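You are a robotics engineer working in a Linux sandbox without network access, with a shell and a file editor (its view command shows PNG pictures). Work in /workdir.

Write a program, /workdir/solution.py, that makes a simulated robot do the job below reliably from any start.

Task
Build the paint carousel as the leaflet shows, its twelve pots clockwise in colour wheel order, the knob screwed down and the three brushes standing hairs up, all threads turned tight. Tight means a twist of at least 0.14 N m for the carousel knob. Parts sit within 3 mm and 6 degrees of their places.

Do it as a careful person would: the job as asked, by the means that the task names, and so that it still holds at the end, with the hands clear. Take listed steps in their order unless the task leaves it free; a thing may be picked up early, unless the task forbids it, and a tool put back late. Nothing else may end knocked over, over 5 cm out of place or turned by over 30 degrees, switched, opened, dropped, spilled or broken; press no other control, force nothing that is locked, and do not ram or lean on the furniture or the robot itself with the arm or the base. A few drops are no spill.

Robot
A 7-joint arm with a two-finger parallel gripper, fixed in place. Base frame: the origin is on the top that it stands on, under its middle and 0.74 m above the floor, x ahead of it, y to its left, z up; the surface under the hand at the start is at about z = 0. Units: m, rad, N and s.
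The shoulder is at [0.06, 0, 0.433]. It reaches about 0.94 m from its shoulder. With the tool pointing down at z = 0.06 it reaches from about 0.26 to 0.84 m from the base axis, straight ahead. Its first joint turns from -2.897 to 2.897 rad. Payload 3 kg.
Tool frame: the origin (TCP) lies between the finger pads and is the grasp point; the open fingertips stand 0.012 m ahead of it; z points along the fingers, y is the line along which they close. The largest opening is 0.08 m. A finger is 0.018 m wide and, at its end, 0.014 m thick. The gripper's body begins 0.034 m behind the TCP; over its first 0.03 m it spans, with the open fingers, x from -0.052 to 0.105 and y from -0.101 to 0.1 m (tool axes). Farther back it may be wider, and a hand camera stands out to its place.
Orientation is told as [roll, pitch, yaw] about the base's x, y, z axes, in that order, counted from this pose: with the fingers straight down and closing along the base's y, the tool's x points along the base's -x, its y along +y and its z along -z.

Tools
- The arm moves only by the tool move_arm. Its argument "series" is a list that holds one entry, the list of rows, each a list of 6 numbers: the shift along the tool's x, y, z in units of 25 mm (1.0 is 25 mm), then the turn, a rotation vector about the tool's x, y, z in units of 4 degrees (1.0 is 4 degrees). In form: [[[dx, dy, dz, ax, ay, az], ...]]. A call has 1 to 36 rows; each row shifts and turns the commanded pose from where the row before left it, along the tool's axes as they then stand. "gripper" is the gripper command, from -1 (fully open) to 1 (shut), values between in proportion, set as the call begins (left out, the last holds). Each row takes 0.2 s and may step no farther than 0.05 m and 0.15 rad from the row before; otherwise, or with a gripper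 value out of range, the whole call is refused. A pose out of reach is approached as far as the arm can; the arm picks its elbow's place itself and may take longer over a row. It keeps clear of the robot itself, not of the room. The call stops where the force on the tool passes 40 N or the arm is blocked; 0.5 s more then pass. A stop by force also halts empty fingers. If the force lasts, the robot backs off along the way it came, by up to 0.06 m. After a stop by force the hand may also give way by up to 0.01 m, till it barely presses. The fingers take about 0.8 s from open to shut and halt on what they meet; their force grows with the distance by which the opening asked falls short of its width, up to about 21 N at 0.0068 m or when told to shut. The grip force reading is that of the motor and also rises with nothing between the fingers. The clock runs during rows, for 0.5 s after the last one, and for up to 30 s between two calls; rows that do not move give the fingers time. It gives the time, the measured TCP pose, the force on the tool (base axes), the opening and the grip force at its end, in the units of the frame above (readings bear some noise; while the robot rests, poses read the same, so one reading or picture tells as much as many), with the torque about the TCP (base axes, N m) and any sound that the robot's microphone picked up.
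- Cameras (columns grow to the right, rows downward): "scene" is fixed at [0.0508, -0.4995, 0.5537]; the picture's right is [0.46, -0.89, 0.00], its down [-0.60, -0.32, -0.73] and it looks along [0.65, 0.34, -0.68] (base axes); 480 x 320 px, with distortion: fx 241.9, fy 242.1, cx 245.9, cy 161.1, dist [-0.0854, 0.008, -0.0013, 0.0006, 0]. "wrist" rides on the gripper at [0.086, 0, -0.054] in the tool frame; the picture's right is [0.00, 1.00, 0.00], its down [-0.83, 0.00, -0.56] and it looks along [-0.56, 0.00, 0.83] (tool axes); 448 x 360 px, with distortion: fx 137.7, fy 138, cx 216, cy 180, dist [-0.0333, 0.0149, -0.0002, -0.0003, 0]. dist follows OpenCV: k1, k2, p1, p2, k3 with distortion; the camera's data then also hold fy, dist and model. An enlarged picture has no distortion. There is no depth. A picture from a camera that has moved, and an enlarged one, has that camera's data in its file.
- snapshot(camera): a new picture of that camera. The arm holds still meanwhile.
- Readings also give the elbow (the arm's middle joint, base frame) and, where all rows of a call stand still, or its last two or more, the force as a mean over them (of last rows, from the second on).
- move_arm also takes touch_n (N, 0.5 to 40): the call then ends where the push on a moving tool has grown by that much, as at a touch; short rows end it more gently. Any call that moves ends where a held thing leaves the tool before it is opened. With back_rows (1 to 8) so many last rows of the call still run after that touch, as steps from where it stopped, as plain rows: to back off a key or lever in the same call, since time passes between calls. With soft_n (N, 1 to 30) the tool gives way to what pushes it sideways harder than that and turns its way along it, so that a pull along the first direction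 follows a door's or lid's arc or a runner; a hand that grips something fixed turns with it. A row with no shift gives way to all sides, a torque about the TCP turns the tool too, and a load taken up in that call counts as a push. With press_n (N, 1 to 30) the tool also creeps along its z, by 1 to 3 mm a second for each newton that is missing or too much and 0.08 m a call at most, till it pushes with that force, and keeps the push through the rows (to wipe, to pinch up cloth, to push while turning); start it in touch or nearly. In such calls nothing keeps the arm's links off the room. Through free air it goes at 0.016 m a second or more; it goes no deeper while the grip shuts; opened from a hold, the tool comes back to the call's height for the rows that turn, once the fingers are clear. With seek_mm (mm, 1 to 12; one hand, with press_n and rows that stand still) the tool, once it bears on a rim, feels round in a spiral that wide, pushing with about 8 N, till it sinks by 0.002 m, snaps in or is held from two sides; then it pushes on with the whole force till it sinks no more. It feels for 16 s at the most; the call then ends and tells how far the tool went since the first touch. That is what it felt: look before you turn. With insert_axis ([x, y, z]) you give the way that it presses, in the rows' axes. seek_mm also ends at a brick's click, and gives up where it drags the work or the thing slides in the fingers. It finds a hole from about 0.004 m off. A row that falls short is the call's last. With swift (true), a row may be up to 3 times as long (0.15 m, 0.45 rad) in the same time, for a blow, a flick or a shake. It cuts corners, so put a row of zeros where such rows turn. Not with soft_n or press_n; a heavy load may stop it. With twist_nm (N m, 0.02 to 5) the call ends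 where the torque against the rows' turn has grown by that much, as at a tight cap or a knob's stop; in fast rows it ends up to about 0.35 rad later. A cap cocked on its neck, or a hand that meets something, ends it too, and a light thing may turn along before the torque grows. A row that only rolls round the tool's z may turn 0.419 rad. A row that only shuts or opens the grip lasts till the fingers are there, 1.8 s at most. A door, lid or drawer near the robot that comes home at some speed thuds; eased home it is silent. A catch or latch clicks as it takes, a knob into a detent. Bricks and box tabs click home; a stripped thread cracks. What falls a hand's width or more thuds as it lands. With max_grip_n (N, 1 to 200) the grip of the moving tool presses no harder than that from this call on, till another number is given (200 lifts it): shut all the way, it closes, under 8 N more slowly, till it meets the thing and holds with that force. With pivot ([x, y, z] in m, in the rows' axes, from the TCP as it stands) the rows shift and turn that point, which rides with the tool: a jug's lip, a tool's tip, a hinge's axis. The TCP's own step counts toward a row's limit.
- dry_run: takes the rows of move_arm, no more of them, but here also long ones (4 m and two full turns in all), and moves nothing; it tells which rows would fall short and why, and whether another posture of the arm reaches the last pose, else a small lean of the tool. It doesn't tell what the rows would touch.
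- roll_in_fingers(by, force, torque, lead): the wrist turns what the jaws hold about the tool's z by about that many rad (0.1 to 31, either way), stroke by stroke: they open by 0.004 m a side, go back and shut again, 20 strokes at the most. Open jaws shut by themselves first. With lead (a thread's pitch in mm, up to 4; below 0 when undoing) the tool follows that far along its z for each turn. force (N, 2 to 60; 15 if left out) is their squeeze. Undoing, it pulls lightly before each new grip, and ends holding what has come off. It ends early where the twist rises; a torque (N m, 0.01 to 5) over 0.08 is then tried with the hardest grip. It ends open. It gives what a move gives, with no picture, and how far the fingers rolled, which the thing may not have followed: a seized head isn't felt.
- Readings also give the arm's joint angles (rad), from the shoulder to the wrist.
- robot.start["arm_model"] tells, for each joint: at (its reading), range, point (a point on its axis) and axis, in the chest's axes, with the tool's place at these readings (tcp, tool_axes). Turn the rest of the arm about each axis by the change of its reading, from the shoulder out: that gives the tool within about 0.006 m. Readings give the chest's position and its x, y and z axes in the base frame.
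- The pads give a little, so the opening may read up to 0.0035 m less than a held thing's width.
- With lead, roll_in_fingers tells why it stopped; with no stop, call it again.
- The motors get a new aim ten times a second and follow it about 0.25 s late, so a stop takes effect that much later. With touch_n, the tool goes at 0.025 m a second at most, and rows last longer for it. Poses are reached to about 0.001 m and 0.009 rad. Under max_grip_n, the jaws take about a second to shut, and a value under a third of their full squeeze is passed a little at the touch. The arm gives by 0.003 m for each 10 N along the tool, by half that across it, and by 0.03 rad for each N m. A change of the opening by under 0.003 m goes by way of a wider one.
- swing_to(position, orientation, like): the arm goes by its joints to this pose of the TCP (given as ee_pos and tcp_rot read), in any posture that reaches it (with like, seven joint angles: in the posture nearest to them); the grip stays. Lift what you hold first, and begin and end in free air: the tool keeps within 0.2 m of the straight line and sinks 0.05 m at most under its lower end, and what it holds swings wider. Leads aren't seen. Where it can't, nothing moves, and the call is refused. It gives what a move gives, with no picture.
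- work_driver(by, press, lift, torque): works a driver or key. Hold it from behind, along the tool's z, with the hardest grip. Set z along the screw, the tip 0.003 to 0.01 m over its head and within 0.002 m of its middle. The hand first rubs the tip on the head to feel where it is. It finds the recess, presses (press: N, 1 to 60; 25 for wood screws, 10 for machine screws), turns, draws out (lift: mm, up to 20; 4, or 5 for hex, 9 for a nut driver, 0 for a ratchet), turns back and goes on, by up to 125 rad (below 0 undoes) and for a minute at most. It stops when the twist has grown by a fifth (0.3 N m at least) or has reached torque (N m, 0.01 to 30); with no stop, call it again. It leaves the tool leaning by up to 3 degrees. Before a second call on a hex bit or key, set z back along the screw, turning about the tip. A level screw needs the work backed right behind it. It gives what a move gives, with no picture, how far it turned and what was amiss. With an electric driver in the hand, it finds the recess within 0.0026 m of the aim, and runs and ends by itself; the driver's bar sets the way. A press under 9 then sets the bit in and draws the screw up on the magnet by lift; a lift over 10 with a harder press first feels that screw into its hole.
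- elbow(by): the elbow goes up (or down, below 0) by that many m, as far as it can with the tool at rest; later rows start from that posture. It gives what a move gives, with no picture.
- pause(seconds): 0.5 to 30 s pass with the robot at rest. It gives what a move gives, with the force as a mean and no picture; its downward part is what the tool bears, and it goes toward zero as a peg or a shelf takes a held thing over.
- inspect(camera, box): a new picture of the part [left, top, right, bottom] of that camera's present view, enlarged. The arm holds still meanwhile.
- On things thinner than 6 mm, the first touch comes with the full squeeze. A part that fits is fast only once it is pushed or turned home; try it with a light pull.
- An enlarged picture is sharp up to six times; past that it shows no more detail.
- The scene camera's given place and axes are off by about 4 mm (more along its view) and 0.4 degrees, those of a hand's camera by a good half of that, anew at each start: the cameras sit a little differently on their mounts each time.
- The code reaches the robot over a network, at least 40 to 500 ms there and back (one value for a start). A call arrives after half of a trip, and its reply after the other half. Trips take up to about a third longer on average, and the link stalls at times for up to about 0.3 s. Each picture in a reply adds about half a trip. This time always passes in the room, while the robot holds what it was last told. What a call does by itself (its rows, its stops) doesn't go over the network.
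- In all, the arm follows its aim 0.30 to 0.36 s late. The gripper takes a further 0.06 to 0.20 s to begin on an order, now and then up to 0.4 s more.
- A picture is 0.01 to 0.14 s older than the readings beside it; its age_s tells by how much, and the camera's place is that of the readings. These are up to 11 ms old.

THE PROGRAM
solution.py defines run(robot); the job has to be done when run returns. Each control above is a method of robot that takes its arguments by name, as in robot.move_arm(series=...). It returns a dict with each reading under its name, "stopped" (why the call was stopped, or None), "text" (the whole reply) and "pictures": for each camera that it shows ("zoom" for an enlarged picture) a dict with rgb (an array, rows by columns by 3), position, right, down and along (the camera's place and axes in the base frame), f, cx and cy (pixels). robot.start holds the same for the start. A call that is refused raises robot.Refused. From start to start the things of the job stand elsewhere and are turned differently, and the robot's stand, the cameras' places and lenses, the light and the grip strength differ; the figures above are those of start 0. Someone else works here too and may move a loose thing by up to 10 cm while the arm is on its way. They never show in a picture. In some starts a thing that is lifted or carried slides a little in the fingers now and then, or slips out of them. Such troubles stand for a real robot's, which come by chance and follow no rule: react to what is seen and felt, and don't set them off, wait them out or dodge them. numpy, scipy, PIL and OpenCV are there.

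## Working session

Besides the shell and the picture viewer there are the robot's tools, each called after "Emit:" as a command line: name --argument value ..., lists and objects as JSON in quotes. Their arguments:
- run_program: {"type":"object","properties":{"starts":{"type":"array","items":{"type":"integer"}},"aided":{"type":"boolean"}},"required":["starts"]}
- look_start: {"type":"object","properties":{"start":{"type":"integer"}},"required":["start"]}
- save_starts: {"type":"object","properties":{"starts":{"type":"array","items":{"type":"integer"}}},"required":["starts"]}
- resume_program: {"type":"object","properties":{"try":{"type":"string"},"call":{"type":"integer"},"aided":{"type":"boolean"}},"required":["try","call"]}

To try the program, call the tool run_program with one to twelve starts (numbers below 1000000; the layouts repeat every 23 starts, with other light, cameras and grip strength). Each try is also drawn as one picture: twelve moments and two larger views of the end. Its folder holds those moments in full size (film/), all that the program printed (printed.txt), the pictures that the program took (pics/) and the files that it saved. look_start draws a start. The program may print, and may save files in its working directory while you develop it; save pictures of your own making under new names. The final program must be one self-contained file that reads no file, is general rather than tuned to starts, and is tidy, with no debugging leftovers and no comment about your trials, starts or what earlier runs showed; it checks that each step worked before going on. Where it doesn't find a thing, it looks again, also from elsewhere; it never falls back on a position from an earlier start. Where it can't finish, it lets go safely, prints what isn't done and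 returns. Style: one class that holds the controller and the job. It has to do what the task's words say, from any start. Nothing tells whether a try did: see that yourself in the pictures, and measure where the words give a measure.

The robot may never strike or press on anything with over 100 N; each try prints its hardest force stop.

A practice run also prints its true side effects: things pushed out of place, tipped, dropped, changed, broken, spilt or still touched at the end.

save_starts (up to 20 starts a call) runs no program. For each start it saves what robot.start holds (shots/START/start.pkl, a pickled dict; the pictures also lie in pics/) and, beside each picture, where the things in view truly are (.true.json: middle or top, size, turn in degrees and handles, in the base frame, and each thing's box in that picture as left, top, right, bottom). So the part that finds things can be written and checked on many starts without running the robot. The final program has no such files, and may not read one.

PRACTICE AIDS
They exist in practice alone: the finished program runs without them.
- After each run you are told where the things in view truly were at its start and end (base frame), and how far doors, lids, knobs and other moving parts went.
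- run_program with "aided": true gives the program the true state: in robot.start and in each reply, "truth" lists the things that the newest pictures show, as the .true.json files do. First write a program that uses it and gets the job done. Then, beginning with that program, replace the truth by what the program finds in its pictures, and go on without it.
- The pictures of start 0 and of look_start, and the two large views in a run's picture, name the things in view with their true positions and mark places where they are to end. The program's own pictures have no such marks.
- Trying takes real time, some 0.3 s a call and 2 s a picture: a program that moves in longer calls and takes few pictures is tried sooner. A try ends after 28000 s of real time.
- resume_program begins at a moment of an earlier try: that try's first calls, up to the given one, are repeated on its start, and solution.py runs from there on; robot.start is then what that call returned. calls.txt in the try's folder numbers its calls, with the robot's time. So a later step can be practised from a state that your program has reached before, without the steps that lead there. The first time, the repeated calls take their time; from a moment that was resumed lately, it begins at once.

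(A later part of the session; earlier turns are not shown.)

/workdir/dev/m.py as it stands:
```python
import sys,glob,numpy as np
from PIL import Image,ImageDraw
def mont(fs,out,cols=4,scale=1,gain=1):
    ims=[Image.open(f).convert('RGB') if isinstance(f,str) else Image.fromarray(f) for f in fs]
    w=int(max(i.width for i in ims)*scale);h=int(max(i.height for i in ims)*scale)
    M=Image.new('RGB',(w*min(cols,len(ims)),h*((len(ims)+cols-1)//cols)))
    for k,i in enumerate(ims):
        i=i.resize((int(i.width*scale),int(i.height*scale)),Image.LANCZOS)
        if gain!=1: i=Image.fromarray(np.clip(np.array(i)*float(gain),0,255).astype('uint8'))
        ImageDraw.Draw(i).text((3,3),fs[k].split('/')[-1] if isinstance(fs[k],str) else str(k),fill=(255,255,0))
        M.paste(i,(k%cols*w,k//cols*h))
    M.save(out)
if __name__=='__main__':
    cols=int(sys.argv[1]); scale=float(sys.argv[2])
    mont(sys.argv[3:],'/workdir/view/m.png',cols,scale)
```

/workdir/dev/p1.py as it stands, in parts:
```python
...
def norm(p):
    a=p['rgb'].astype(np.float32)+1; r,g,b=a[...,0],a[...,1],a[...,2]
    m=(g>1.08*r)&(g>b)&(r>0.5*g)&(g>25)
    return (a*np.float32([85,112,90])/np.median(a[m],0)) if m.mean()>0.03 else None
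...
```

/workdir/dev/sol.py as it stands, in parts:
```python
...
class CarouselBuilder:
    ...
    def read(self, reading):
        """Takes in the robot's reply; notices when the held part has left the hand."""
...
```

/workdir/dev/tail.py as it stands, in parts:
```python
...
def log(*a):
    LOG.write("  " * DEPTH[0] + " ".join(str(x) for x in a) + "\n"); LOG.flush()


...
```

```bash
cd /workdir; grep -a -v "fit fit_part\|> locate\|inspect" runs/049_start234/log.txt | awk '/step washer/{f=1} f' | sed -n '1,130p' | cut -c1-260
```

```text
  > step washer loose
    > mount washer
      > place_for washer
        > measure_post
          > look_down [ 0.476 -0.34 ] 0.3000
            > travel [ 0.461  -0.2796  0.2198  1.8148  0.35  ] [[[[ 0.2911 -0.1512  0.0895  1.7993  0.346 ]],arr(10, 5),[[ 0.461  -0.2796  0.2198  1.8148  0.35  ]]],[-0.6519  0.1909 -0.0083  2.5158 -0.9469  0.2625 -1.5741]]
              #40 move_arm t=59 rows=11 {} [0.4601, -0.2801, 0.2212] F [-0.2, 1.0, 0.5] T [-0.02, 0.01, -0.01] w 0.0799 0.1  
          > follow_moves
            > find_parts [view] [11] [[ 0.1755 -0.64  ],[ 0.7755 -0.04  ]] 0.6000
            < find_parts {washer:[ 0.5115 -0.176 ],turntable:[ 0.7735 -0.188 ],red:[ 0.3075 -0.454 ],amber:[ 0.3355 -0.318 ],blue:[ 0.2675 -0.316 ],violet:[ 0.3335 -0.388 ],sleeve:[ 0.3915 -0.168 ]}  
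          < follow_moves False  
          fit sight_post [ 0.4773 -0.3407] support 0.80
        < measure_post  [ 0.4773 -0.3407] 
      < place_for [[ 0.4773 -0.3407],0.0220,0.1470]  
      > take washer fn
        > plan_move washer [7] fn
        < plan_move plan([ 0.5114 -0.1754  0.0185 -0.1325  0.72  ] cost 0.32 z 0.012 tilt 0.00 n1/1)  cpu 1.6
        #43 move_arm t=63 rows=3 {gripper:-0.7000} [0.46, -0.2801, 0.2211] F [0.07, -0.03, -0.02] T [-0.02, 0.0, 0.0] w 0.0681 0.1  
        > travel [ 0.5114 -0.1754  0.0833 -0.1325  0.72  ]
          #44 move_arm t=67 rows=19 {} [0.5117, -0.1735, 0.0896] F [0.4, 0.2, 0.0] T [0.01, -0.01, 0.0] w 0.0681 0.1  
          #45 move_arm t=69 rows=2 {} [0.5112, -0.1756, 0.0838] F [0.7, 0.5, 1.1] T [0.0, 0.0, -0.02] w 0.0681 0.0  
        > follow_moves
          > find_parts [view] [11] [[ 0.1838 -0.472 ],[0.7838 0.128 ]] 0.6000
          < find_parts {washer:[ 0.3078 -0.342 ],amber:[ 0.3378 -0.314 ],lime:[ 0.2898 -0.14  ],blue:[ 0.2698 -0.312 ],violet:[ 0.3358 -0.372 ],sleeve:[ 0.5258 -0.406 ],block:[0.4038 0.056 ]}  
        < follow_moves False  
        > measure_part washer
          < locate washer@[ 0.5116 -0.1742] z0.0120 t0.00 f-1.26 s0.91  
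          < locate washer@[ 0.5116 -0.1742] z0.0120 t0.00 f-0.30 s0.92  
        #48 move_arm t=70 rows=2 {} [0.5118, -0.1737, 0.0832] F [-0.2, 0.8, -0.2] T [0.01, -0.01, -0.04] w 0.0681 0.0  
        #49 move_arm t=74 rows=8 {touch_n:4.0000} [0.5119, -0.1749, 0.0178] F [-0.4, 0.0, 0.0] T [0.0, -0.01, 0.03] w 0.0681 0.0  
        #50 move_arm t=75 rows=2 {} [0.511, -0.1743, 0.0187] F [0.2, -0.4, -0.3] T [0.01, 0.05, 0.02] w 0.0681 0.0  
        #51 move_arm t=77 rows=3 {gripper:1.0000} [0.511, -0.1743, 0.0186] F [-0.15, 0.01, 0.08] T [0.0, -0.01, -0.04] w 0.0512 37.9  
        > learn_hold True
          fit search_hold [ 0.0012 -0.0003  0.0066  0.721 ] support 0.71
          fit search_hold [ 0.0012 -0.0003  0.0066  0.721 ] support 0.71
          fit search_hold [ 0.0006 -0.0002  0.0066  0.721 ] support 0.77
          fit search_hold [ 0.0012 -0.0003  0.0066  0.721 ] support 0.71
          fit search_hold [ 0.0006 -0.0003  0.0066  0.721 ] support 0.73
        < learn_hold  hold([ 0.0006 -0.0002  0.0066] 0.721) 
        #53 move_arm t=79 rows=4 {} [0.512, -0.1744, 0.0348] F [0.4, -0.6, -1.1] T [-0.01, -0.01, 0.02] w 0.0512 37.4  
        #54 move_arm t=80 rows=3 {} [0.5107, -0.1738, 0.0829] F [0.4, -0.4, -0.6] T [0.0, 0.0, 0.0] w 0.0512 37.7  
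      < take True  cpu 1.9
      > bring fn
        > travel [ 0.4776 -0.3412  0.1956 -0.6207  0.721 ]
          #55 move_arm t=82 rows=5 {} [0.5112, -0.1745, 0.1653] F [-0.3, 0.1, -0.9] T [-0.03, 0.0, -0.01] w 0.0512 37.5  
          #56 move_arm t=85 rows=9 {} [0.4782, -0.34, 0.1973] F [0.5, 0.7, -0.3] T [-0.02, 0.01, -0.01] w 0.0512 38.5  
          #57 move_arm t=86 rows=2 {} [0.4774, -0.3408, 0.1958] F [0.2, -0.1, -0.9] T [-0.01, 0.03, -0.02] w 0.0512 37.5  
        > measure_hold
          fit measure_hold [ 0.0006 -0.0002  0.0066  0.721 ] support 0.93
        < measure_hold False hold([ 0.0006 -0.0002  0.0066] 0.721) 
      < bring plan([ 0.4776 -0.3412  0.0566 -0.6207  0.721 ] cost 3.90 z 0.050 tilt 0.00 n1/1)  
      > insert plan([ 0.4776 -0.3412  0.0566 -0.6207  0.721 ] cost 3.90 z 0.050 tilt 0.00 n1/1) 0.1470 0.0055
        #59 move_arm t=89 rows=8 {touch_n:4.0000} [0.4781, -0.3423, 0.1648] F [-0.6, 0.5, -0.9] T [0.0, 0.0, 0.03] w 0.0512 37.8  
        #60 move_arm t=90 rows=3 {touch_n:4.0000} [0.4773, -0.3407, 0.1576] F [0.0, -0.3, -1.7] T [0.01, 0.02, -0.04] w 0.0512 37.9  
        > measure_hold
          fit measure_hold [ 0.0006 -0.0002  0.0066  0.721 ] support 0.93
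        < measure_hold False hold([ 0.0006 -0.0002  0.0066] 0.721) 
        #62 move_arm t=92 rows=7 {touch_n:4.0000} [0.4772, -0.3412, 0.1477] F [0.1, -0.9, -1.2] T [0.03, 0.0, -0.02] w 0.0512 37.4  
      > lower 0.0500 False
        #63 move_arm t=94 rows=20 {touch_n:6.0000} [0.4774, -0.3411, 0.1347] F [-0.7, 0.2, 0.4] T [-0.03, -0.08, 0.0] w 0.0512 37.8 STOP stopped in row 5: the force on the tool changed by as much a {'stopped in row 5': "the force on the tool changed by as much
        #64 move_arm t=95 rows=17 {touch_n:6.0000} [0.4767, -0.3414, 0.1338] F [-3.1, -0.8, -0.7] T [0.04, 0.01, -0.15] w 0.0512 38.0 STOP stopped in row 3: the force on the tool changed by as much a {'stopped in row 3': "the force on the tool changed by as mu
        #65 move_arm t=96 rows=17 {touch_n:9.0000} [0.477, -0.3421, 0.1312] F [-0.9, -4.5, -2.5] T [0.02, 0.04, -0.25] w 0.0512 37.4 STOP stopped in row 3: the force on the tool changed by as much a {'stopped in row 3': "the force on the tool changed by as muc
        #66 move_arm t=98 rows=16 {touch_n:12.0000} [0.4763, -0.3414, 0.1077] F [-2.2, -2.6, -0.9] T [0.0, -0.03, -0.19] w 0.0512 37.2 STOP stopped in row 7: the force on the tool changed by as much a {'stopped in row 7': "the force on the tool changed by as m
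        #67 move_arm t=100 rows=12 {touch_n:12.0000} [0.4769, -0.3419, 0.0944] F [-2.0, -3.4, -1.5] T [0.03, 0.0, -0.31] w 0.0512 38.1 STOP stopped in row 6: the force on the tool changed by as much a {'stopped in row 6': "the force on the tool changed by as m
        #68 move_arm t=101 rows=9 {touch_n:12.0000} [0.4768, -0.3419, 0.0941] F [-4.9, -2.1, 3.9] T [-0.42, -0.46, -0.21] w 0.0512 37.3 STOP stopped in row 3: the force on the tool changed by as much a {'stopped in row 3': "the force on the tool changed by as 
        #69 move_arm t=102 rows=9 {touch_n:15.0000} [0.4772, -0.3421, 0.0922] F [0.1, -2.7, -2.5] T [0.08, 0.01, -0.06] w 0.0512 37.9 STOP stopped in row 3: the force on the tool passed its limit at  {'stops so far': '1, the hardest at 40 N', 'stopped in row 3
        > measure_hold
          fit measure_hold [ 0.0006 -0.0002  0.0066  0.721 ] support 0.88
        < measure_hold False hold([ 0.0006 -0.0002  0.0066] 0.721) 
      ! lower RuntimeError('the washer is held up on its way down')
    ! mount RuntimeError('the washer is held up on its way down')
  ! step RuntimeError('the washer is held up on its way down')
  > recover
    #71 move_arm t=104 rows=2 {} [0.4768, -0.3421, 0.0948] F [-0.2, -0.9, -0.7] T [0.03, 0.0, -0.01] w 0.0512 37.7  {'stops so far': '1, the hardest at 40 N'}
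    #72 move_arm t=106 rows=6 {} [0.4793, -0.3416, 0.1955] F [-0.6, 0.3, 0.1] T [-0.02, 0.0, -0.03] w 0.0512 37.8  {'stops so far': '1, the hardest at 40 N'}
    > put_down [6]
      > bring fn
        > travel [ 0.4886 -0.0202  0.0833  0.0173  0.721 ]
          #73 move_arm t=110 rows=16 {} [0.4863, -0.0189, 0.1386] F [-0.1, 0.3, -0.8] T [-0.04, 0.02, 0.01] w 0.0512 37.7  {'stops so far': '1, the hardest at 40 N'}
          #74 move_arm t=112 rows=4 {} [0.488, -0.0221, 0.0832] F [0.1, -0.3, -1.3] T [0.0, 0.0, -0.03] w 0.0512 37.1  {'stops so far': '1, the hardest at 40 N'}
        > measure_hold
          fit measure_hold [ 0.0006 -0.0002  0.0066  0.721 ] support 0.79
        < measure_hold False hold([ 0.0006 -0.0002  0.0066] 0.721) 
      < bring plan([ 0.4886 -0.0202  0.0163  0.0173  0.721 ] cost 3.36 z 0.010 tilt 0.00 n1/1)  
      > lower 0.0097 False
        #76 move_arm t=116 rows=15 {touch_n:6.0000} [0.4878, -0.0218, 0.0163] F [0.5, -0.6, -1.0] T [-0.01, -0.03, 0.0] w 0.0512 37.1  {'stops so far': '1, the hardest at 40 N'}
      > release plan([ 0.4886 -0.0202  0.0163  0.0173  0.721 ] cost 3.36 z 0.010 tilt 0.00 n1/1) 0.0000 loose
        #77 move_arm t=118 rows=3 {gripper:-0.7000} [0.4878, -0.0218, 0.0163] F [0.12, 0.23, -0.37] T [0.02, 0.02, 0.03] w 0.0681 0.0  {'stops so far': '1, the hardest at 40 N'}
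        #78 move_arm t=119 rows=3 {} [0.4873, -0.0217, 0.0286] F [-0.3, -0.3, 0.5] T [0.02, -0.02, 0.02] w 0.0681 0.1  {'stops so far': '1, the hardest at 40 N'}
        #79 move_arm t=121 rows=4 {} [0.4898, -0.0223, 0.0835] F [0.2, 0.2, 0.5] T [0.02, 0.0, 0.01] w 0.0681 0.1  {'stops so far': '1, the hardest at 40 N'}
      > sits washer [ 0.488 -0.02 ] 0.0000 0.0080
        > look_down [ 0.488 -0.02 ] 0.1679 0 0.1200 None
          > travel [ 0.4621 -0.042   0.1139  0.7033  0.    ] [[[[ 0.4898 -0.0223  0.0903  0.0186  0.721 ]],arr(10, 5),[[ 0.4621 -0.042   0.1139  0.7033  0.    ]]],[-0.1038  0.3862 -0.      2.6546 -0.      0.1008 -0.8069]]
            #80 move_arm t=122 rows=2 {} [0.49, -0.0224, 0.0896] F [0.3, 0.3, -0.1] T [0.0, -0.01, 0.01] w 0.0681 0.0  {'stops so far': '1, the hardest at 40 N'}
            #81 move_arm t=125 rows=11 {} [0.4602, -0.0416, 0.1145] F [0.8, 0.0, -0.2] T [-0.03, 0.01, -0.01] w 0.0681 0.0  {'stops so far': '1, the hardest at 40 N'}
            > swing [ 0.4621 -0.042   0.1139  0.7033  0.    ] [-0.1038  0.3862 -0.      2.6546 -0.      0.1008 -0.8069]
              #82 swing_to t=126 rows=  [0.4623, -0.042, 0.1141] F [0.3, -0.2, 0.0] T [0.0, -0.02, 0.03] w 0.0681 0.1  {'stops so far': '1, the hardest at 40 N'}
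              #83 pause t=128 rows= {seconds:0.5000} [0.4622, -0.042, 0.114] F [0.11, -0.21, -0.32] T [0.0, -0.01, 0.01] w 0.0681 0.1  {'stops so far': '1, the hardest at 40 N'}
            < swing True  
        < locate washer@[ 0.488  -0.0218] z0.0000 t0.00 f0.58 s0.78  
        > is_overturned view washer@[ 0.488  -0.0218] z0.0000 t0.00 f0.58 s0.78
        < is_overturned False  
      < sits True  
    > measure_post
      > look_down [ 0.4773 -0.3407] 0.3000
        > travel [ 0.5394 -0.3366  0.2198  0.0653  0.35  ] [[[[ 0.4622 -0.042   0.114   0.705  -0.002 ]],arr(15, 5),[[ 0.5394 -0.3366  0.2198  0.0653  0.35  ]]],[-0.5555  0.5428 -0.0027  1.8341 -0.2294  1.0641 -0.4812]]
          #85 move_arm t=132 rows=16 {} [0.537, -0.3368, 0.2212] F [0.2, -1.1, 0.1] T [0.0, 0.0, -0.04] w 0.0681 0.1  {'stops so far': '1, the hardest at 40 N'}
          #86 move_arm t=133 rows=2 {} [0.5401, -0.3366, 0.219] F [0.5, 0.2, -0.4] T [0.0, 0.02, 0.02] w 0.0681 0.0  {'stops so far': '1, the hardest at 40 N'}
      > follow_moves
        > find_parts [view] [11] [[ 0.1799 -0.6411],[ 0.7799 -0.0411]] 0.6000
        < find_parts {washer:[ 0.3119 -0.3151],red:[ 0.3059 -0.4531],amber:[ 0.3359 -0.3191],lime:[ 0.2899 -0.1451],violet:[ 0.3299 -0.3891],sleeve:[ 0.3859 -0.1631],block:[ 0.3099 -0.2131],knob:[ 0.5079 -0.1791]}  
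      < follow_moves False  
      fit sight_post [ 0.4903 -0.3284] support 0.26
      > find_parts [view] [foot] [[ 0.2073 -0.6107],[ 0.7473 -0.0707]]
      < find_parts {foot:[ 0.5473 -0.3687]}  
      > look_down [ 0.5473 -0.3687] 0.3000
        > travel [ 0.6092 -0.3623  0.2198  0.1023  0.35  ] [[[[ 0.5401 -0.3366  0.219   0.068   0.356 ]],arr(3, 5),[[ 0.6092 -0.3623  0.2198  0.1023  0.35  ]]],[-0.5271  0.7485 -0.0031  1.4761 -0.2159  1.2111 -0.5255]]
          #90 move_arm t=136 rows=4 {} [0.6096, -0.3629, 0.2195] F [-1.3, -0.7, -0.8] T [-0.04, -0.04, 0.01] w 0.0681 0.1  {'stops so far': '1, the hardest at 40 N'}
      fit sight_post [ 0.5486 -0.3682] support 0.95
    < measure_post  [ 0.5486 -0.3682] 
  > step washer loose
    > mount washer
      > place_for washer
        > measure_post
          > look_down [ 0.5486 -0.3682] 0.3000
            > travel [ 0.6105 -0.3617  0.2198  0.1042  0.35  ] [[[[ 0.6096 -0.3629  0.2195  0.103   0.354 ]],[[ 0.6105 -0.3617  0.2198  0.1042  0.35  ]],[[ 0.6105 -0.3617  0.2198  0.1042  0.35  ]]],[-0.5252  0.751  -0.0031  1.4716 -0.2158  1.213  -0.526 ]]
              #92 move_arm t=137 rows=2 {} [0.611, -0.3617, 0.2203] F [0.0, -0.2, -0.4] T [-0.01, 0.0, 0.05] w 0.0681 0.1  {'stops so far': '1, the hardest at 40 N'}
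          > follow_moves
            > find_parts [view] [9] [[ 0.2501 -0.6679],[ 0.8501 -0.0679]] 0.6000
            < find_parts {sleeve:[ 0.3881 -0.1639]}  
```

```bash
cd /workdir; for d in runs/04[479]_start*; do a=$(grep -a -c "touch_n:9.0" $d/log.txt); b=$(grep -a -c "touch_n:12.0" $d/log.txt); c=$(grep -a -c "touch_n:15.0" $d/log.txt); s=$(grep -a -c "Setback" $d/printed.txt); echo "$d $a $b $c setbacks $s $(grep -a 'fit calibrate' $d/log.txt | tail -1 | cut -c20-)"; done; grep -a -h Setback runs/04[479]_start*/printed.txt | sort | uniq -c | sort -rn
```

```text
runs/044_start200 0 0 0 setbacks 0 te [ 0.0651  0.5479  0.003  -0.0024 -0.0031  0.0048  0.0023 -0.    ] support 0.69
runs/044_start201 0 0 0 setbacks 0 te [ 0.2439  0.1874 -0.0014  0.0034  0.0021 -0.0021 -0.0034  0.    ] support 0.88
runs/044_start202 0 0 0 setbacks 1 te [ 0.2887 -0.0155  0.0005  0.0004  0.0004 -0.002  -0.0011 -0.    ] support 0.75
runs/044_start203 0 0 0 setbacks 6 te [ 0.3566  0.1682 -0.0012  0.002  -0.0019  0.0007 -0.0009 -0.    ] support 0.72
runs/044_start204 0 0 0 setbacks 1 te [ 0.1087  0.3154  0.0002 -0.003  -0.0031  0.0019  0.004  -0.    ] support 0.88
runs/044_start205 0 0 0 setbacks 0 te [ 0.3748 -0.046   0.0006  0.0006  0.004   0.001   0.0029  0.    ] support 0.75
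runs/044_start206 0 0 0 setbacks 2 te [ 0.0551  0.3538  0.0011 -0.0011  0.     -0.0005 -0.0004  0.    ] support 0.78
runs/044_start207 0 0 0 setbacks 4 te [ 0.2136 -0.2086 -0.0014  0.0014  0.0017 -0.0013  0.0021  0.    ] support 0.78
runs/044_start208 1 0 0 setbacks 0 te [ 0.1405  0.3942 -0.0004 -0.004   0.0013  0.0045 -0.0016 -0.    ] support 0.88
runs/044_start209 0 0 0 setbacks 1 te [ 0.1752  0.3104  0.0008 -0.0006  0.0034 -0.0018 -0.0023  0.    ] support 0.81
runs/044_start210 0 0 0 setbacks 1 te [ 0.0962  0.3353 -0.0002  0.0004  0.0021 -0.0024 -0.001   0.    ] support 0.69
runs/044_start211 0 0 0 setbacks 3 te [ 0.3082 -0.2104  0.0013  0.0018  0.0001  0.0042 -0.002   0.    ] support 0.69
runs/047_start212 0 0 0 setbacks 1 te [ 0.4189  0.1338  0.0004  0.0007  0.0018  0.0041 -0.      0.    ] support 0.56
runs/047_start213 0 0 0 setbacks 3 te [ 0.2667  0.2511  0.0012 -0.0007  0.0006  0.0053  0.0007 -0.    ] support 0.91
runs/047_start214 0 0 0 setbacks 1 te [ 0.3958  0.0859 -0.001   0.0014 -0.0005  0.0024 -0.0031  0.    ] support 0.88
runs/047_start215 0 0 0 setbacks 1 te [ 0.0577  0.3645 -0.0017 -0.0002  0.      0.0026 -0.0041  0.    ] support 0.81
runs/047_start216 0 0 0 setbacks 4 te [ 0.2873  0.1819  0.0014 -0.0009  0.0021  0.0038  0.0048  0.    ] support 0.81
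runs/047_start217 0 0 0 setbacks 0 te [ 0.2787  0.3291  0.0001  0.0018 -0.     -0.0036 -0.0003  0.    ] support 0.78
runs/047_start218 0 0 0 setbacks 0 te [ 0.0888  0.5385  0.     -0.0015  0.0017 -0.0009  0.0018  0.    ] support 0.81
runs/047_start219 0 0 0 setbacks 2 te [ 0.2549 -0.1039 -0.0014  0.003  -0.0035 -0.0018 -0.0018 -0.    ] support 0.69
runs/047_start220 0 0 0 setbacks 13 te [ 0.3397  0.1546 -0.0007 -0.     -0.0006 -0.0009 -0.0046  0.    ] support 0.72
runs/047_start221 0 0 0 setbacks 6 te [ 0.3022 -0.0352 -0.0008 -0.0019  0.0011  0.0013 -0.0026  0.    ] support 0.81
runs/047_start222 0 0 0 setbacks 6 te [ 0.0969  0.2881  0.001   0.0009 -0.0041  0.0009  0.0033 -0.    ] support 0.84
runs/047_start232 0 0 0 setbacks 1 te [ 0.1757  0.3102 -0.0026  0.0004 -0.0036  0.0036 -0.0053 -0.    ] support 0.88
runs/049_start223 0 0 0 setbacks 0 te [ 0.0658  0.5467  0.0003  0.0005 -0.0026  0.0025 -0.0065 -0.    ] support 0.84
runs/049_start224 0 0 0 setbacks 1 te [ 0.2631  0.2824  0.0004 -0.0031  0.0024  0.0001  0.0008 -0.    ] support 0.81
runs/049_start225 0 0 0 setbacks 1 te [ 0.2892 -0.0153 -0.0006  0.001  -0.0011  0.0021 -0.0003  0.    ] support 0.72
runs/049_start226 0 0 0 setbacks 0 te [ 0.3554  0.1694 -0.0011 -0.0014 -0.0007  0.0075  0.001  -0.    ] support 0.81
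runs/049_start227 0 0 0 setbacks 12 te [ 0.1093  0.3168 -0.0014 -0.0005 -0.0022 -0.0046  0.0018 -0.    ] support 0.88
runs/049_start228 0 0 0 setbacks 0 te [ 0.3752 -0.0444  0.0022 -0.0013 -0.0013  0.0023  0.0007 -0.    ] support 0.72
runs/049_start229 0 0 0 setbacks 1 te [ 0.0555  0.3533 -0.0012 -0.0004  0.0064  0.0019 -0.0008 -0.    ] support 0.75
runs/049_start230 0 0 0 setbacks 0 te [ 0.213  -0.2087 -0.0029  0.0016 -0.0006 -0.001   0.0025  0.    ] support 0.94
runs/049_start231 0 0 0 setbacks 1 te [ 0.1423  0.3938 -0.     -0.0001 -0.0048 -0.0025  0.0025  0.    ] support 0.88
runs/049_start233 0 0 0 setbacks 0 te [ 0.0971  0.3335  0.0014 -0.0004  0.      0.0009  0.0002 -0.    ] support 0.91
runs/049_start234 1 3 1 setbacks 3 te [ 0.3085 -0.2114 -0.0001 -0.0025  0.0044  0.0043 -0.0035 -0.    ] support 0.91
runs/049_start243 0 0 0 setbacks 1 te [ 0.3404  0.1536 -0.0007  0.0014 -0.0042  0.0022  0.0017  0.    ] support 0.78
     11 Setback: the camera cannot get a view from above
      7 Setback: the arm was held up
      6 Setback: there is no clear way for the arm
      5 Setback: the hand cannot get at the washer
      5 Setback: the blue slipped out of the fingers
      4 Setback: the lime slipped out of the fingers
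      4 Setback: the hand cannot get at the knob
      3 Setback: the views of the brush block disagree
      3 Setback: the lime is nowhere to be seen
      3 Setback: the amber slipped out of the fingers
      2 Setback: the washer slipped out of the fingers
      2 Setback: the teal slipped out of the fingers
      2 Setback: the red slipped out of the fingers
      2 Setback: the orange slipped out of the fingers
      2 Setback: the magenta slipped out of the fingers
      1 Setback: the washer is held up on its way down
      1 Setback: the violet slipped out of the fingers
      1 Setback: the turntable is not where it was
      1 Setback: the sleeve slipped out of the fingers
      1 Setback: the orange is not where it was
      1 Setback: the knob slipped out of the fingers
      1 Setback: the jaws missed the knob
      1 Setback: the indigo slipped out of the fingers
      1 Setback: the indigo does not sit properly in the hand
      1 Setback: the hand touched something on its way in
      1 Setback: the hand cannot leave the brush 2 as it now holds it
      1 Setback: the green is not where it was
      1 Setback: the coral is not where it was
      1 Setback: the brush block was not seen from enough sides
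      1 Setback: the brush 1 is held up on its way down
      1 Setback: the block slipped out of the fingers
```

```bash
cd /workdir; grep -a -v "fit fit_part\|> locate\|inspect" runs/049_start234/log.txt | grep -a -A32 "> calibrate" | cut -c1-200 | grep -a "look_down\|find_parts {\|calibrate"; grep -a "sight_post\|calibrate" runs/049_start234/log.txt; grep -a -A40 "> calibrate" runs/049_start234/log.txt | cut -c1-150 | tail -12; cat runs/049_start234/printed.txt | head; ls runs/049_start234 | head -30
```

```text
      > calibrate 0.4000
        > look_down [ 0.3055 -0.2105] 0.2700 0 0.1000 -1.5000
        < find_parts {block:[ 0.3075 -0.2105]}  
        > look_down [ 0.3055 -0.2105] 0.1700 0.3500 0 -0.5600
        < find_parts {block:[ 0.3095 -0.2145]}  
        > look_down [ 0.3055 -0.2105] 0.2700 0 0.1000 0.3800
        < find_parts {block:[ 0.3055 -0.2125]}  
        > look_down [ 0.3055 -0.2105] 0.1700 0.3500 0 1.3200
        < find_parts {block:[ 0.3115 -0.2105]}  
        > look_down [ 0.3055 -0.2105] 0.2700 0 0.1000 2.2600
        < find_parts {block:[ 0.3075 -0.2125]}  
        > look_down [ 0.3055 -0.2105] 0.1700 0.3500 0 3.2000
      > calibrate 0.4000
        fit calibrate [ 0.3085 -0.2114 -0.0001 -0.0025  0.0044  0.0043 -0.0035 -0.    ] support 0.91
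      < calibrate  [-0.0001 -0.0025  0.0044  0.0043 -0.0035 -0.    ] 
          fit sight_post [ 0.4773 -0.3407] support 0.80
      fit sight_post [ 0.4903 -0.3284] support 0.26
      fit sight_post [ 0.5486 -0.3682] support 0.95
          fit sight_post [ 0.5488 -0.3682] support 0.98
            fit sight_post [ 0.5487 -0.3683] support 0.98
      fit sight_post [ 0.5484 -0.3682] support 0.97
            fit sight_post [ 0.5487 -0.3682] support 0.91
          fit sight_post [ 0.5489 -0.3681] support 0.95
      fit sight_post [ 0.5485 -0.3679] support 0.84
        > look_down [ 0.3055 -0.2105] 0.2700 0 0.1000 2.2600
          > travel [ 0.3051 -0.2245  0.216   1.5412  0.    ] [[[[ 0.3584 -0.1772  0.0907  0.5384  0.349 ]],arr(10, 5),[[ 0.3051 -0.2245  0.216   1.541
            #36 move_arm t=50 rows=11 {} [0.3051, -0.2255, 0.2148] F [0.6, 0.2, 0.0] T [0.01, 0.0, -0.01] w 0.0799 0.0  
        #37 inspect [179, 124, 254, 184]
        > find_parts [view] [block] [[ 0.2355 -0.2805],[ 0.3755 -0.1405]]
        < find_parts {block:[ 0.3075 -0.2125]}  
        > look_down [ 0.3055 -0.2105] 0.1700 0.3500 0 3.2000
          > travel [ 0.2919 -0.1497  0.0898  1.7912  0.35  ] [[[[ 0.3051 -0.2255  0.2148  1.539  -0.003 ]],arr(6, 5),[[ 0.2919 -0.1497  0.0898  1.7912
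            #38 move_arm t=53 rows=7 {} [0.2911, -0.1512, 0.0895] F [0.8, -0.4, -0.2] T [0.04, 0.04, -0.01] w 0.0799 0.0  
        #39 inspect [145, 90, 285, 203]
        > find_parts [view] [block] [[ 0.2355 -0.2805],[ 0.3755 -0.1405]]
        < find_parts {block:[ 0.3095 -0.2085]}  
Setback: the washer is held up on its way down
Setback: the teal slipped out of the fingers
Setback: the brush 1 is held up on its way down
The carousel is built; the knob took 0.22 N m.
calls.txt
f0025_fit_part.jpg
f0039_fit_part.jpg
f0042_sight_post.jpg
f0047_fit_part.jpg
f0052_search_hold.jpg
f0058_measure_hold.jpg
f0061_measure_hold.jpg
f0070_measure_hold.jpg
f0075_measure_hold.jpg
f0084_fit_part.jpg
f0088_sight_post.jpg
f0091_sight_post.jpg
f0094_sight_post.jpg
f0099_fit_part.jpg
f0104_search_hold.jpg
f0110_measure_hold.jpg
f0113_measure_hold.jpg
f0115_measure_hold.jpg
f0121_fit_part.jpg
f0124_sight_post.jpg
f0128_fit_part.jpg
f0134_search_hold.jpg
f0140_measure_hold.jpg
f0143_measure_hold.jpg
f0145_measure_hold.jpg
f0153_fit_part.jpg
f0155_read_wheel.jpg
f0161_fit_part.jpg
f0168_search_hold.jpg
```

```bash
cd /workdir/dev; python - <<'E'
from off import *
d='/workdir/runs/049_start234/'
mont([d+'f0042_sight_post.jpg',d+'f0091_sight_post.jpg',d+'f0061_measure_hold.jpg',d+'f0070_measure_hold.jpg'],'/workdir/view/m.png',2,1.0)
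E
ls /workdir/runs/049_start234 | grep -v "^f0\|^state"; grep -a "Setback" /workdir/runs/047_start221/printed.txt /workdir/runs/047_start216/printed.txt /workdir/runs/047_start213/printed.txt /workdir/runs/044_start203/printed.txt /workdir/runs/044_start207/printed.txt /workdir/runs/044_start211/printed.txt
```

```text
calls.txt
film
film.png
log.txt
pics
printed.txt
solution.py
/workdir/runs/047_start221/printed.txt:Setback: the views of the brush block disagree
/workdir/runs/047_start221/printed.txt:Setback: the orange slipped out of the fingers
/workdir/runs/047_start221/printed.txt:Setback: the arm was held up
/workdir/runs/047_start221/printed.txt:Setback: the amber slipped out of the fingers
/workdir/runs/047_start221/printed.txt:Setback: the teal slipped out of the fingers
/workdir/runs/047_start221/printed.txt:Setback: the arm was held up
/workdir/runs/047_start216/printed.txt:Setback: the washer slipped out of the fingers
/workdir/runs/047_start216/printed.txt:Setback: the blue slipped out of the fingers
/workdir/runs/047_start216/printed.txt:Setback: the arm was held up
/workdir/runs/047_start216/printed.txt:Setback: the violet slipped out of the fingers
/workdir/runs/047_start213/printed.txt:Setback: the blue slipped out of the fingers
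/workdir/runs/047_start213/printed.txt:Setback: the indigo slipped out of the fingers
/workdir/runs/047_start213/printed.txt:Setback: the arm was held up
/workdir/runs/044_start203/printed.txt:Setback: the washer slipped out of the fingers
/workdir/runs/044_start203/printed.txt:Setback: the hand cannot get at the washer
/workdir/runs/044_start203/printed.txt:Setback: the hand cannot get at the washer
/workdir/runs/044_start203/printed.txt:Setback: the hand cannot get at the washer
/workdir/runs/044_start203/printed.txt:Setback: the hand cannot get at the washer
/workdir/runs/044_start203/printed.txt:Setback: the hand cannot get at the washer
/workdir/runs/044_start207/printed.txt:Setback: the amber slipped out of the fingers
/workdir/runs/044_start207/printed.txt:Setback: the arm was held up
/workdir/runs/044_start207/printed.txt:Setback: the lime slipped out of the fingers
/workdir/runs/044_start207/printed.txt:Setback: the magenta slipped out of the fingers
/workdir/runs/044_start211/printed.txt:Setback: the orange is not where it was
/workdir/runs/044_start211/printed.txt:Setback: the sleeve slipped out of the fingers
/workdir/runs/044_start211/printed.txt:Setback: the arm was held up
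```

View /workdir/view/m.png

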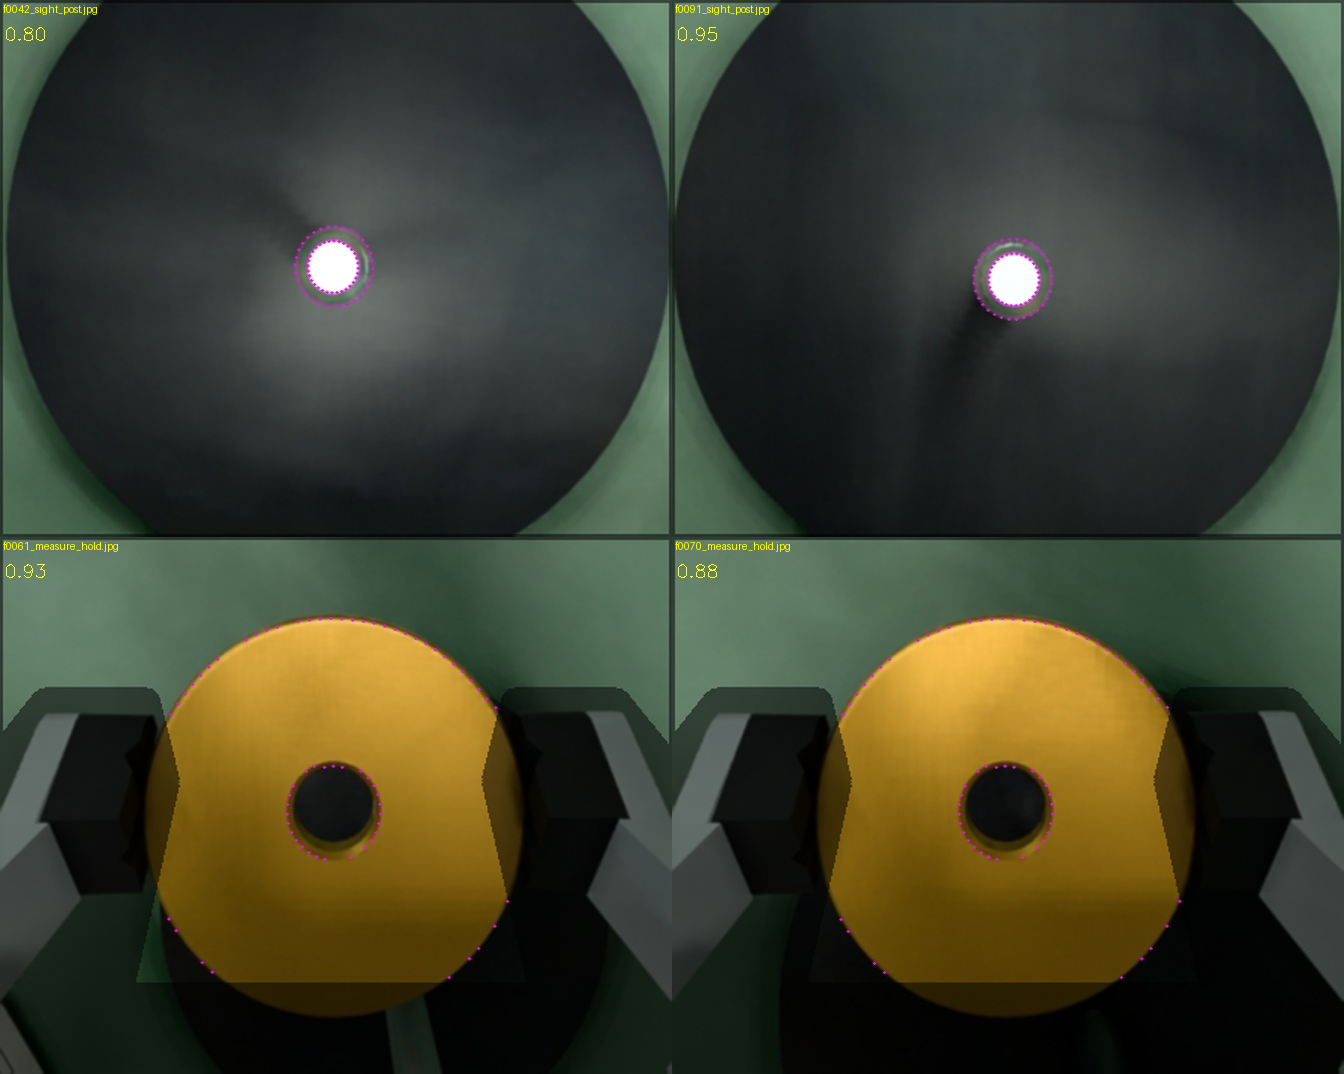

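```bash
cd /workdir; cat > dev/moves.py <<'E'
import glob,re,numpy as np
for d in sorted(glob.glob('/workdir/runs/0*')):
    try: L=open(d+'/log.txt',errors='ignore').read().split('\n')
    except: continue
    t=0;step='';foot=None;out=[]
    for l in L:
        m=re.search(r' t=(\d+)',l)
        if m: t=int(m.group(1))
        m=re.search(r'> step (.*)',l)
        if m: step=m.group(1)
        m=re.search(r'< measure_post +\[ *(\S+) +(\S+?) *\]',l)
        if m:
            p=np.array([float(m.group(1)),float(m.group(2))])
            if foot is not None and np.linalg.norm(p-foot)>.01: out.append(f'FOOT {np.linalg.norm(p-foot):.3f} t={t} [{step}]')
            foot=p
        m=re.search(r'< find_parts \{foot:\[ *(\S+) +(\S+?) *\],',l)
        if m: foot=np.array([float(m.group(1)),float(m.group(2))])
        if '< follow_moves True' in l: out.append(f'follow t={t} [{step}]')
        if '! measure_part' in l: out.append(f'notwhere t={t} [{step}]')
    if out: print(d[-12:],out)
E
python dev/moves.py
```

```text
Traceback (most recent call last):
  File "/workdir/dev/moves.py", line 17, in <module>
    if m: foot=np.array([float(m.group(1)),float(m.group(2))])
                         ~~~~~^^^^^^^^^^^^
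ValueError: could not convert string to float: '[0.382'
```

```bash
cd /workdir; sed -i 's/(\\S+) +(\\S+?) \*\\\]/([-0-9.]+) +([-0-9.]+) *\\]/' dev/moves.py; grep -n "re.search" dev/moves.py; python dev/moves.py
```

```text
7:        m=re.search(r' t=(\d+)',l)
9:        m=re.search(r'> step (.*)',l)
11:        m=re.search(r'< measure_post +\[ *([-0-9.]+) +([-0-9.]+) *\]',l)
16:        m=re.search(r'< find_parts \{foot:\[ *([-0-9.]+) +([-0-9.]+) *\],',l)
/023_start10 ['FOOT 0.180 t=96 [turntable]']
s/030_start0 ['follow t=402 [yellow loose]', 'follow t=718 [magenta loose]', 'follow t=781 [sleeve loose]', 'follow t=793 [sleeve loose]']
/030_start10 ['follow t=180 [turntable loose]', 'follow t=187 [turntable loose]', 'follow t=1123 [block loose]', 'follow t=1134 [block loose]']
/035_start30 ['follow t=304 [turntable loose]', 'notwhere t=1082 [brush 3 loose]']
/035_start32 ['follow t=68 [washer loose]', 'follow t=79 [washer loose]', 'follow t=525 [knob loose]']
/035_start34 ['follow t=131 [turntable loose]', 'follow t=1072 [brush 1 lost]']
/035_start39 ['follow t=540 [knob loose]', 'notwhere t=1420 [brush 2 loose]']
/035_start43 ['follow t=200 [turntable loose]', 'follow t=273 [sleeve loose]', 'follow t=285 [sleeve loose]']
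/035_start45 ['follow t=249 [turntable loose]', 'follow t=314 [sleeve loose]', 'follow t=422 [knob loose]', 'notwhere t=867 [brush 2 loose]']
036_start115 ['follow t=752 [sleeve loose]', 'follow t=765 [sleeve loose]', 'notwhere t=1536 [brush 3 loose]']
036_start116 ['follow t=65 [washer loose]', 'follow t=77 [washer loose]', 'follow t=179 [turntable loose]', 'follow t=558 [green loose]']
036_start118 ['follow t=327 [red loose]', 'follow t=337 [red loose]', 'follow t=407 [red loose]', 'follow t=440 [red loose]', 'follow t=454 [red loose]', 'follow t=473 [red loose]']
036_start119 ['follow t=123 [turntable loose]', 'follow t=739 [indigo loose]', 'follow t=750 [indigo loose]']
036_start121 ['follow t=121 [turntable loose]', 'follow t=195 [turntable loose]', 'follow t=254 [turntable loose]', 'follow t=267 [turntable loose]', 'notwhere t=284 [turntable loose]']
036_start122 ['follow t=176 [turntable loose]', 'follow t=189 [turntable loose]', 'follow t=495 [red loose]', 'follow t=503 [red loose]', 'follow t=573 [coral loose]', 'follow t=1028 [blue loose]', 'follow t=1036 [blue loose]']
036_start127 ['follow t=501 [green loose]', 'follow t=612 [blue loose]', 'follow t=630 [blue loose]', 'follow t=792 [magenta loose]', 'follow t=807 [magenta loose]']
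036_start129 ['follow t=812 [sleeve loose]']
036_start131 ['notwhere t=1662 [brush 3 loose]']
036_start132 ['follow t=345 [amber loose]', 'follow t=358 [amber loose]', 'notwhere t=1412 [brush 3 loose]']
036_start134 ['follow t=310 [turntable loose]', 'follow t=325 [turntable loose]', 'follow t=862 [blue loose]']
038_start118 ['FOOT 0.084 t=56 [washer loose]']
038_start119 ['follow t=178 [turntable loose]', 'follow t=335 [coral loose]', 'follow t=353 [coral loose]', 'follow t=418 [orange loose]', 'follow t=431 [orange loose]', 'follow t=584 [lime loose]', 'follow t=592 [lime loose]', 'follow t=799 [indigo loose]', 'follow t=809 [indigo loose]']
038_start124 ['follow t=70 [washer loose]', 'follow t=82 [washer loose]', 'follow t=188 [turntable loose]', 'follow t=294 [turntable loose]', 'follow t=353 [turntable loose]']
038_start128 ['follow t=182 [turntable loose]']
038_start130 ['FOOT 0.098 t=130 [washer loose]']
039_start120 ['follow t=167 [turntable loose]']
039_start121 ['FOOT 0.072 t=128 [washer loose]']
039_start124 ['follow t=73 [washer loose]', 'follow t=85 [washer loose]', 'follow t=336 [turntable loose]', 'follow t=394 [turntable loose]']
039_start126 ['notwhere t=382 [red loose]', 'notwhere t=416 [red loose]', 'follow t=834 [green loose]']
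039_start133 ['follow t=790 [indigo loose]']
039_start135 ['follow t=592 [teal loose]']
039_start136 ['follow t=857 [violet loose]']
039_start137 ['follow t=1016 [lime loose]']
039_start138 ['notwhere t=1445 [brush 3 loose]']
039_start139 ['follow t=343 [red loose]', 'follow t=420 [coral loose]', 'follow t=438 [coral loose]', 'follow t=708 [green loose]', 'follow t=718 [green loose]']
039_start145 ['follow t=465 [coral loose]', 'follow t=480 [coral loose]', 'follow t=591 [amber loose]', 'follow t=608 [amber loose]']
044_start201 ['follow t=365 [amber loose]', 'follow t=495 [lime loose]', 'follow t=508 [lime loose]']
044_start202 ['follow t=433 [lime loose]', 'follow t=450 [lime loose]', 'follow t=662 [indigo loose]']
044_start204 ['follow t=574 [teal loose]']
044_start206 ['notwhere t=496 [coral loose]']
044_start207 ['follow t=276 [coral loose]', 'follow t=847 [magenta loose]', 'follow t=861 [magenta loose]']
044_start208 ['follow t=358 [coral loose]', 'follow t=374 [coral loose]', 'follow t=620 [green loose]']
044_start209 ['follow t=156 [turntable loose]']
044_start210 ['follow t=307 [red loose]']
044_start211 ['follow t=115 [turntable loose]', 'notwhere t=349 [orange loose]', 'follow t=528 [lime loose]', 'follow t=538 [lime loose]']
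046_start203 ['follow t=831 [orange loose]', 'follow t=844 [orange loose]', 'follow t=906 [amber loose]', 'follow t=920 [amber loose]']
047_start212 ['notwhere t=746 [green loose]']
047_start213 ['follow t=65 [washer loose]', 'follow t=76 [washer loose]']
047_start214 ['FOOT 0.096 t=53 [washer loose]', 'follow t=301 [coral loose]', 'follow t=316 [coral loose]', 'follow t=469 [amber loose]', 'follow t=490 [amber loose]', 'follow t=629 [lime loose]']
047_start215 ['follow t=156 [turntable loose]']
047_start216 ['follow t=67 [washer loose]', 'follow t=119 [washer loose]', 'follow t=130 [washer loose]', 'follow t=243 [turntable loose]', 'follow t=251 [turntable loose]', 'follow t=308 [turntable loose]', 'follow t=319 [turntable loose]']
047_start218 ['follow t=419 [coral loose]', 'follow t=430 [coral loose]']
047_start219 ['follow t=493 [orange loose]', 'follow t=505 [orange loose]', 'follow t=980 [magenta loose]']
047_start220 ['follow t=146 [turntable loose]', 'follow t=261 [turntable loose]']
047_start221 ['follow t=563 [amber loose]', 'follow t=577 [amber loose]']
047_start232 ['follow t=566 [green loose]']
049_start223 ['FOOT 0.054 t=59 [washer loose]']
049_start224 ['follow t=136 [washer loose]', 'follow t=149 [washer loose]']
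049_start225 ['follow t=531 [lime loose]', 'follow t=551 [lime loose]']
049_start226 ['follow t=197 [turntable loose]', 'follow t=345 [turntable loose]', 'follow t=691 [amber loose]']
049_start227 ['notwhere t=214 [turntable loose]']
049_start228 ['follow t=57 [washer loose]', 'follow t=409 [amber loose]', 'follow t=418 [amber loose]']
049_start229 ['follow t=289 [turntable loose]', 'follow t=297 [turntable loose]']
049_start230 ['follow t=808 [magenta loose]', 'follow t=822 [magenta loose]']
049_start231 ['follow t=324 [coral loose]', 'follow t=338 [coral loose]', 'follow t=484 [yellow loose]', 'follow t=496 [yellow loose]']
049_start234 ['FOOT 0.076 t=136 [washer loose]', 'follow t=502 [lime loose]', 'follow t=510 [lime loose]']
049_start243 ['follow t=238 [turntable loose]']
```

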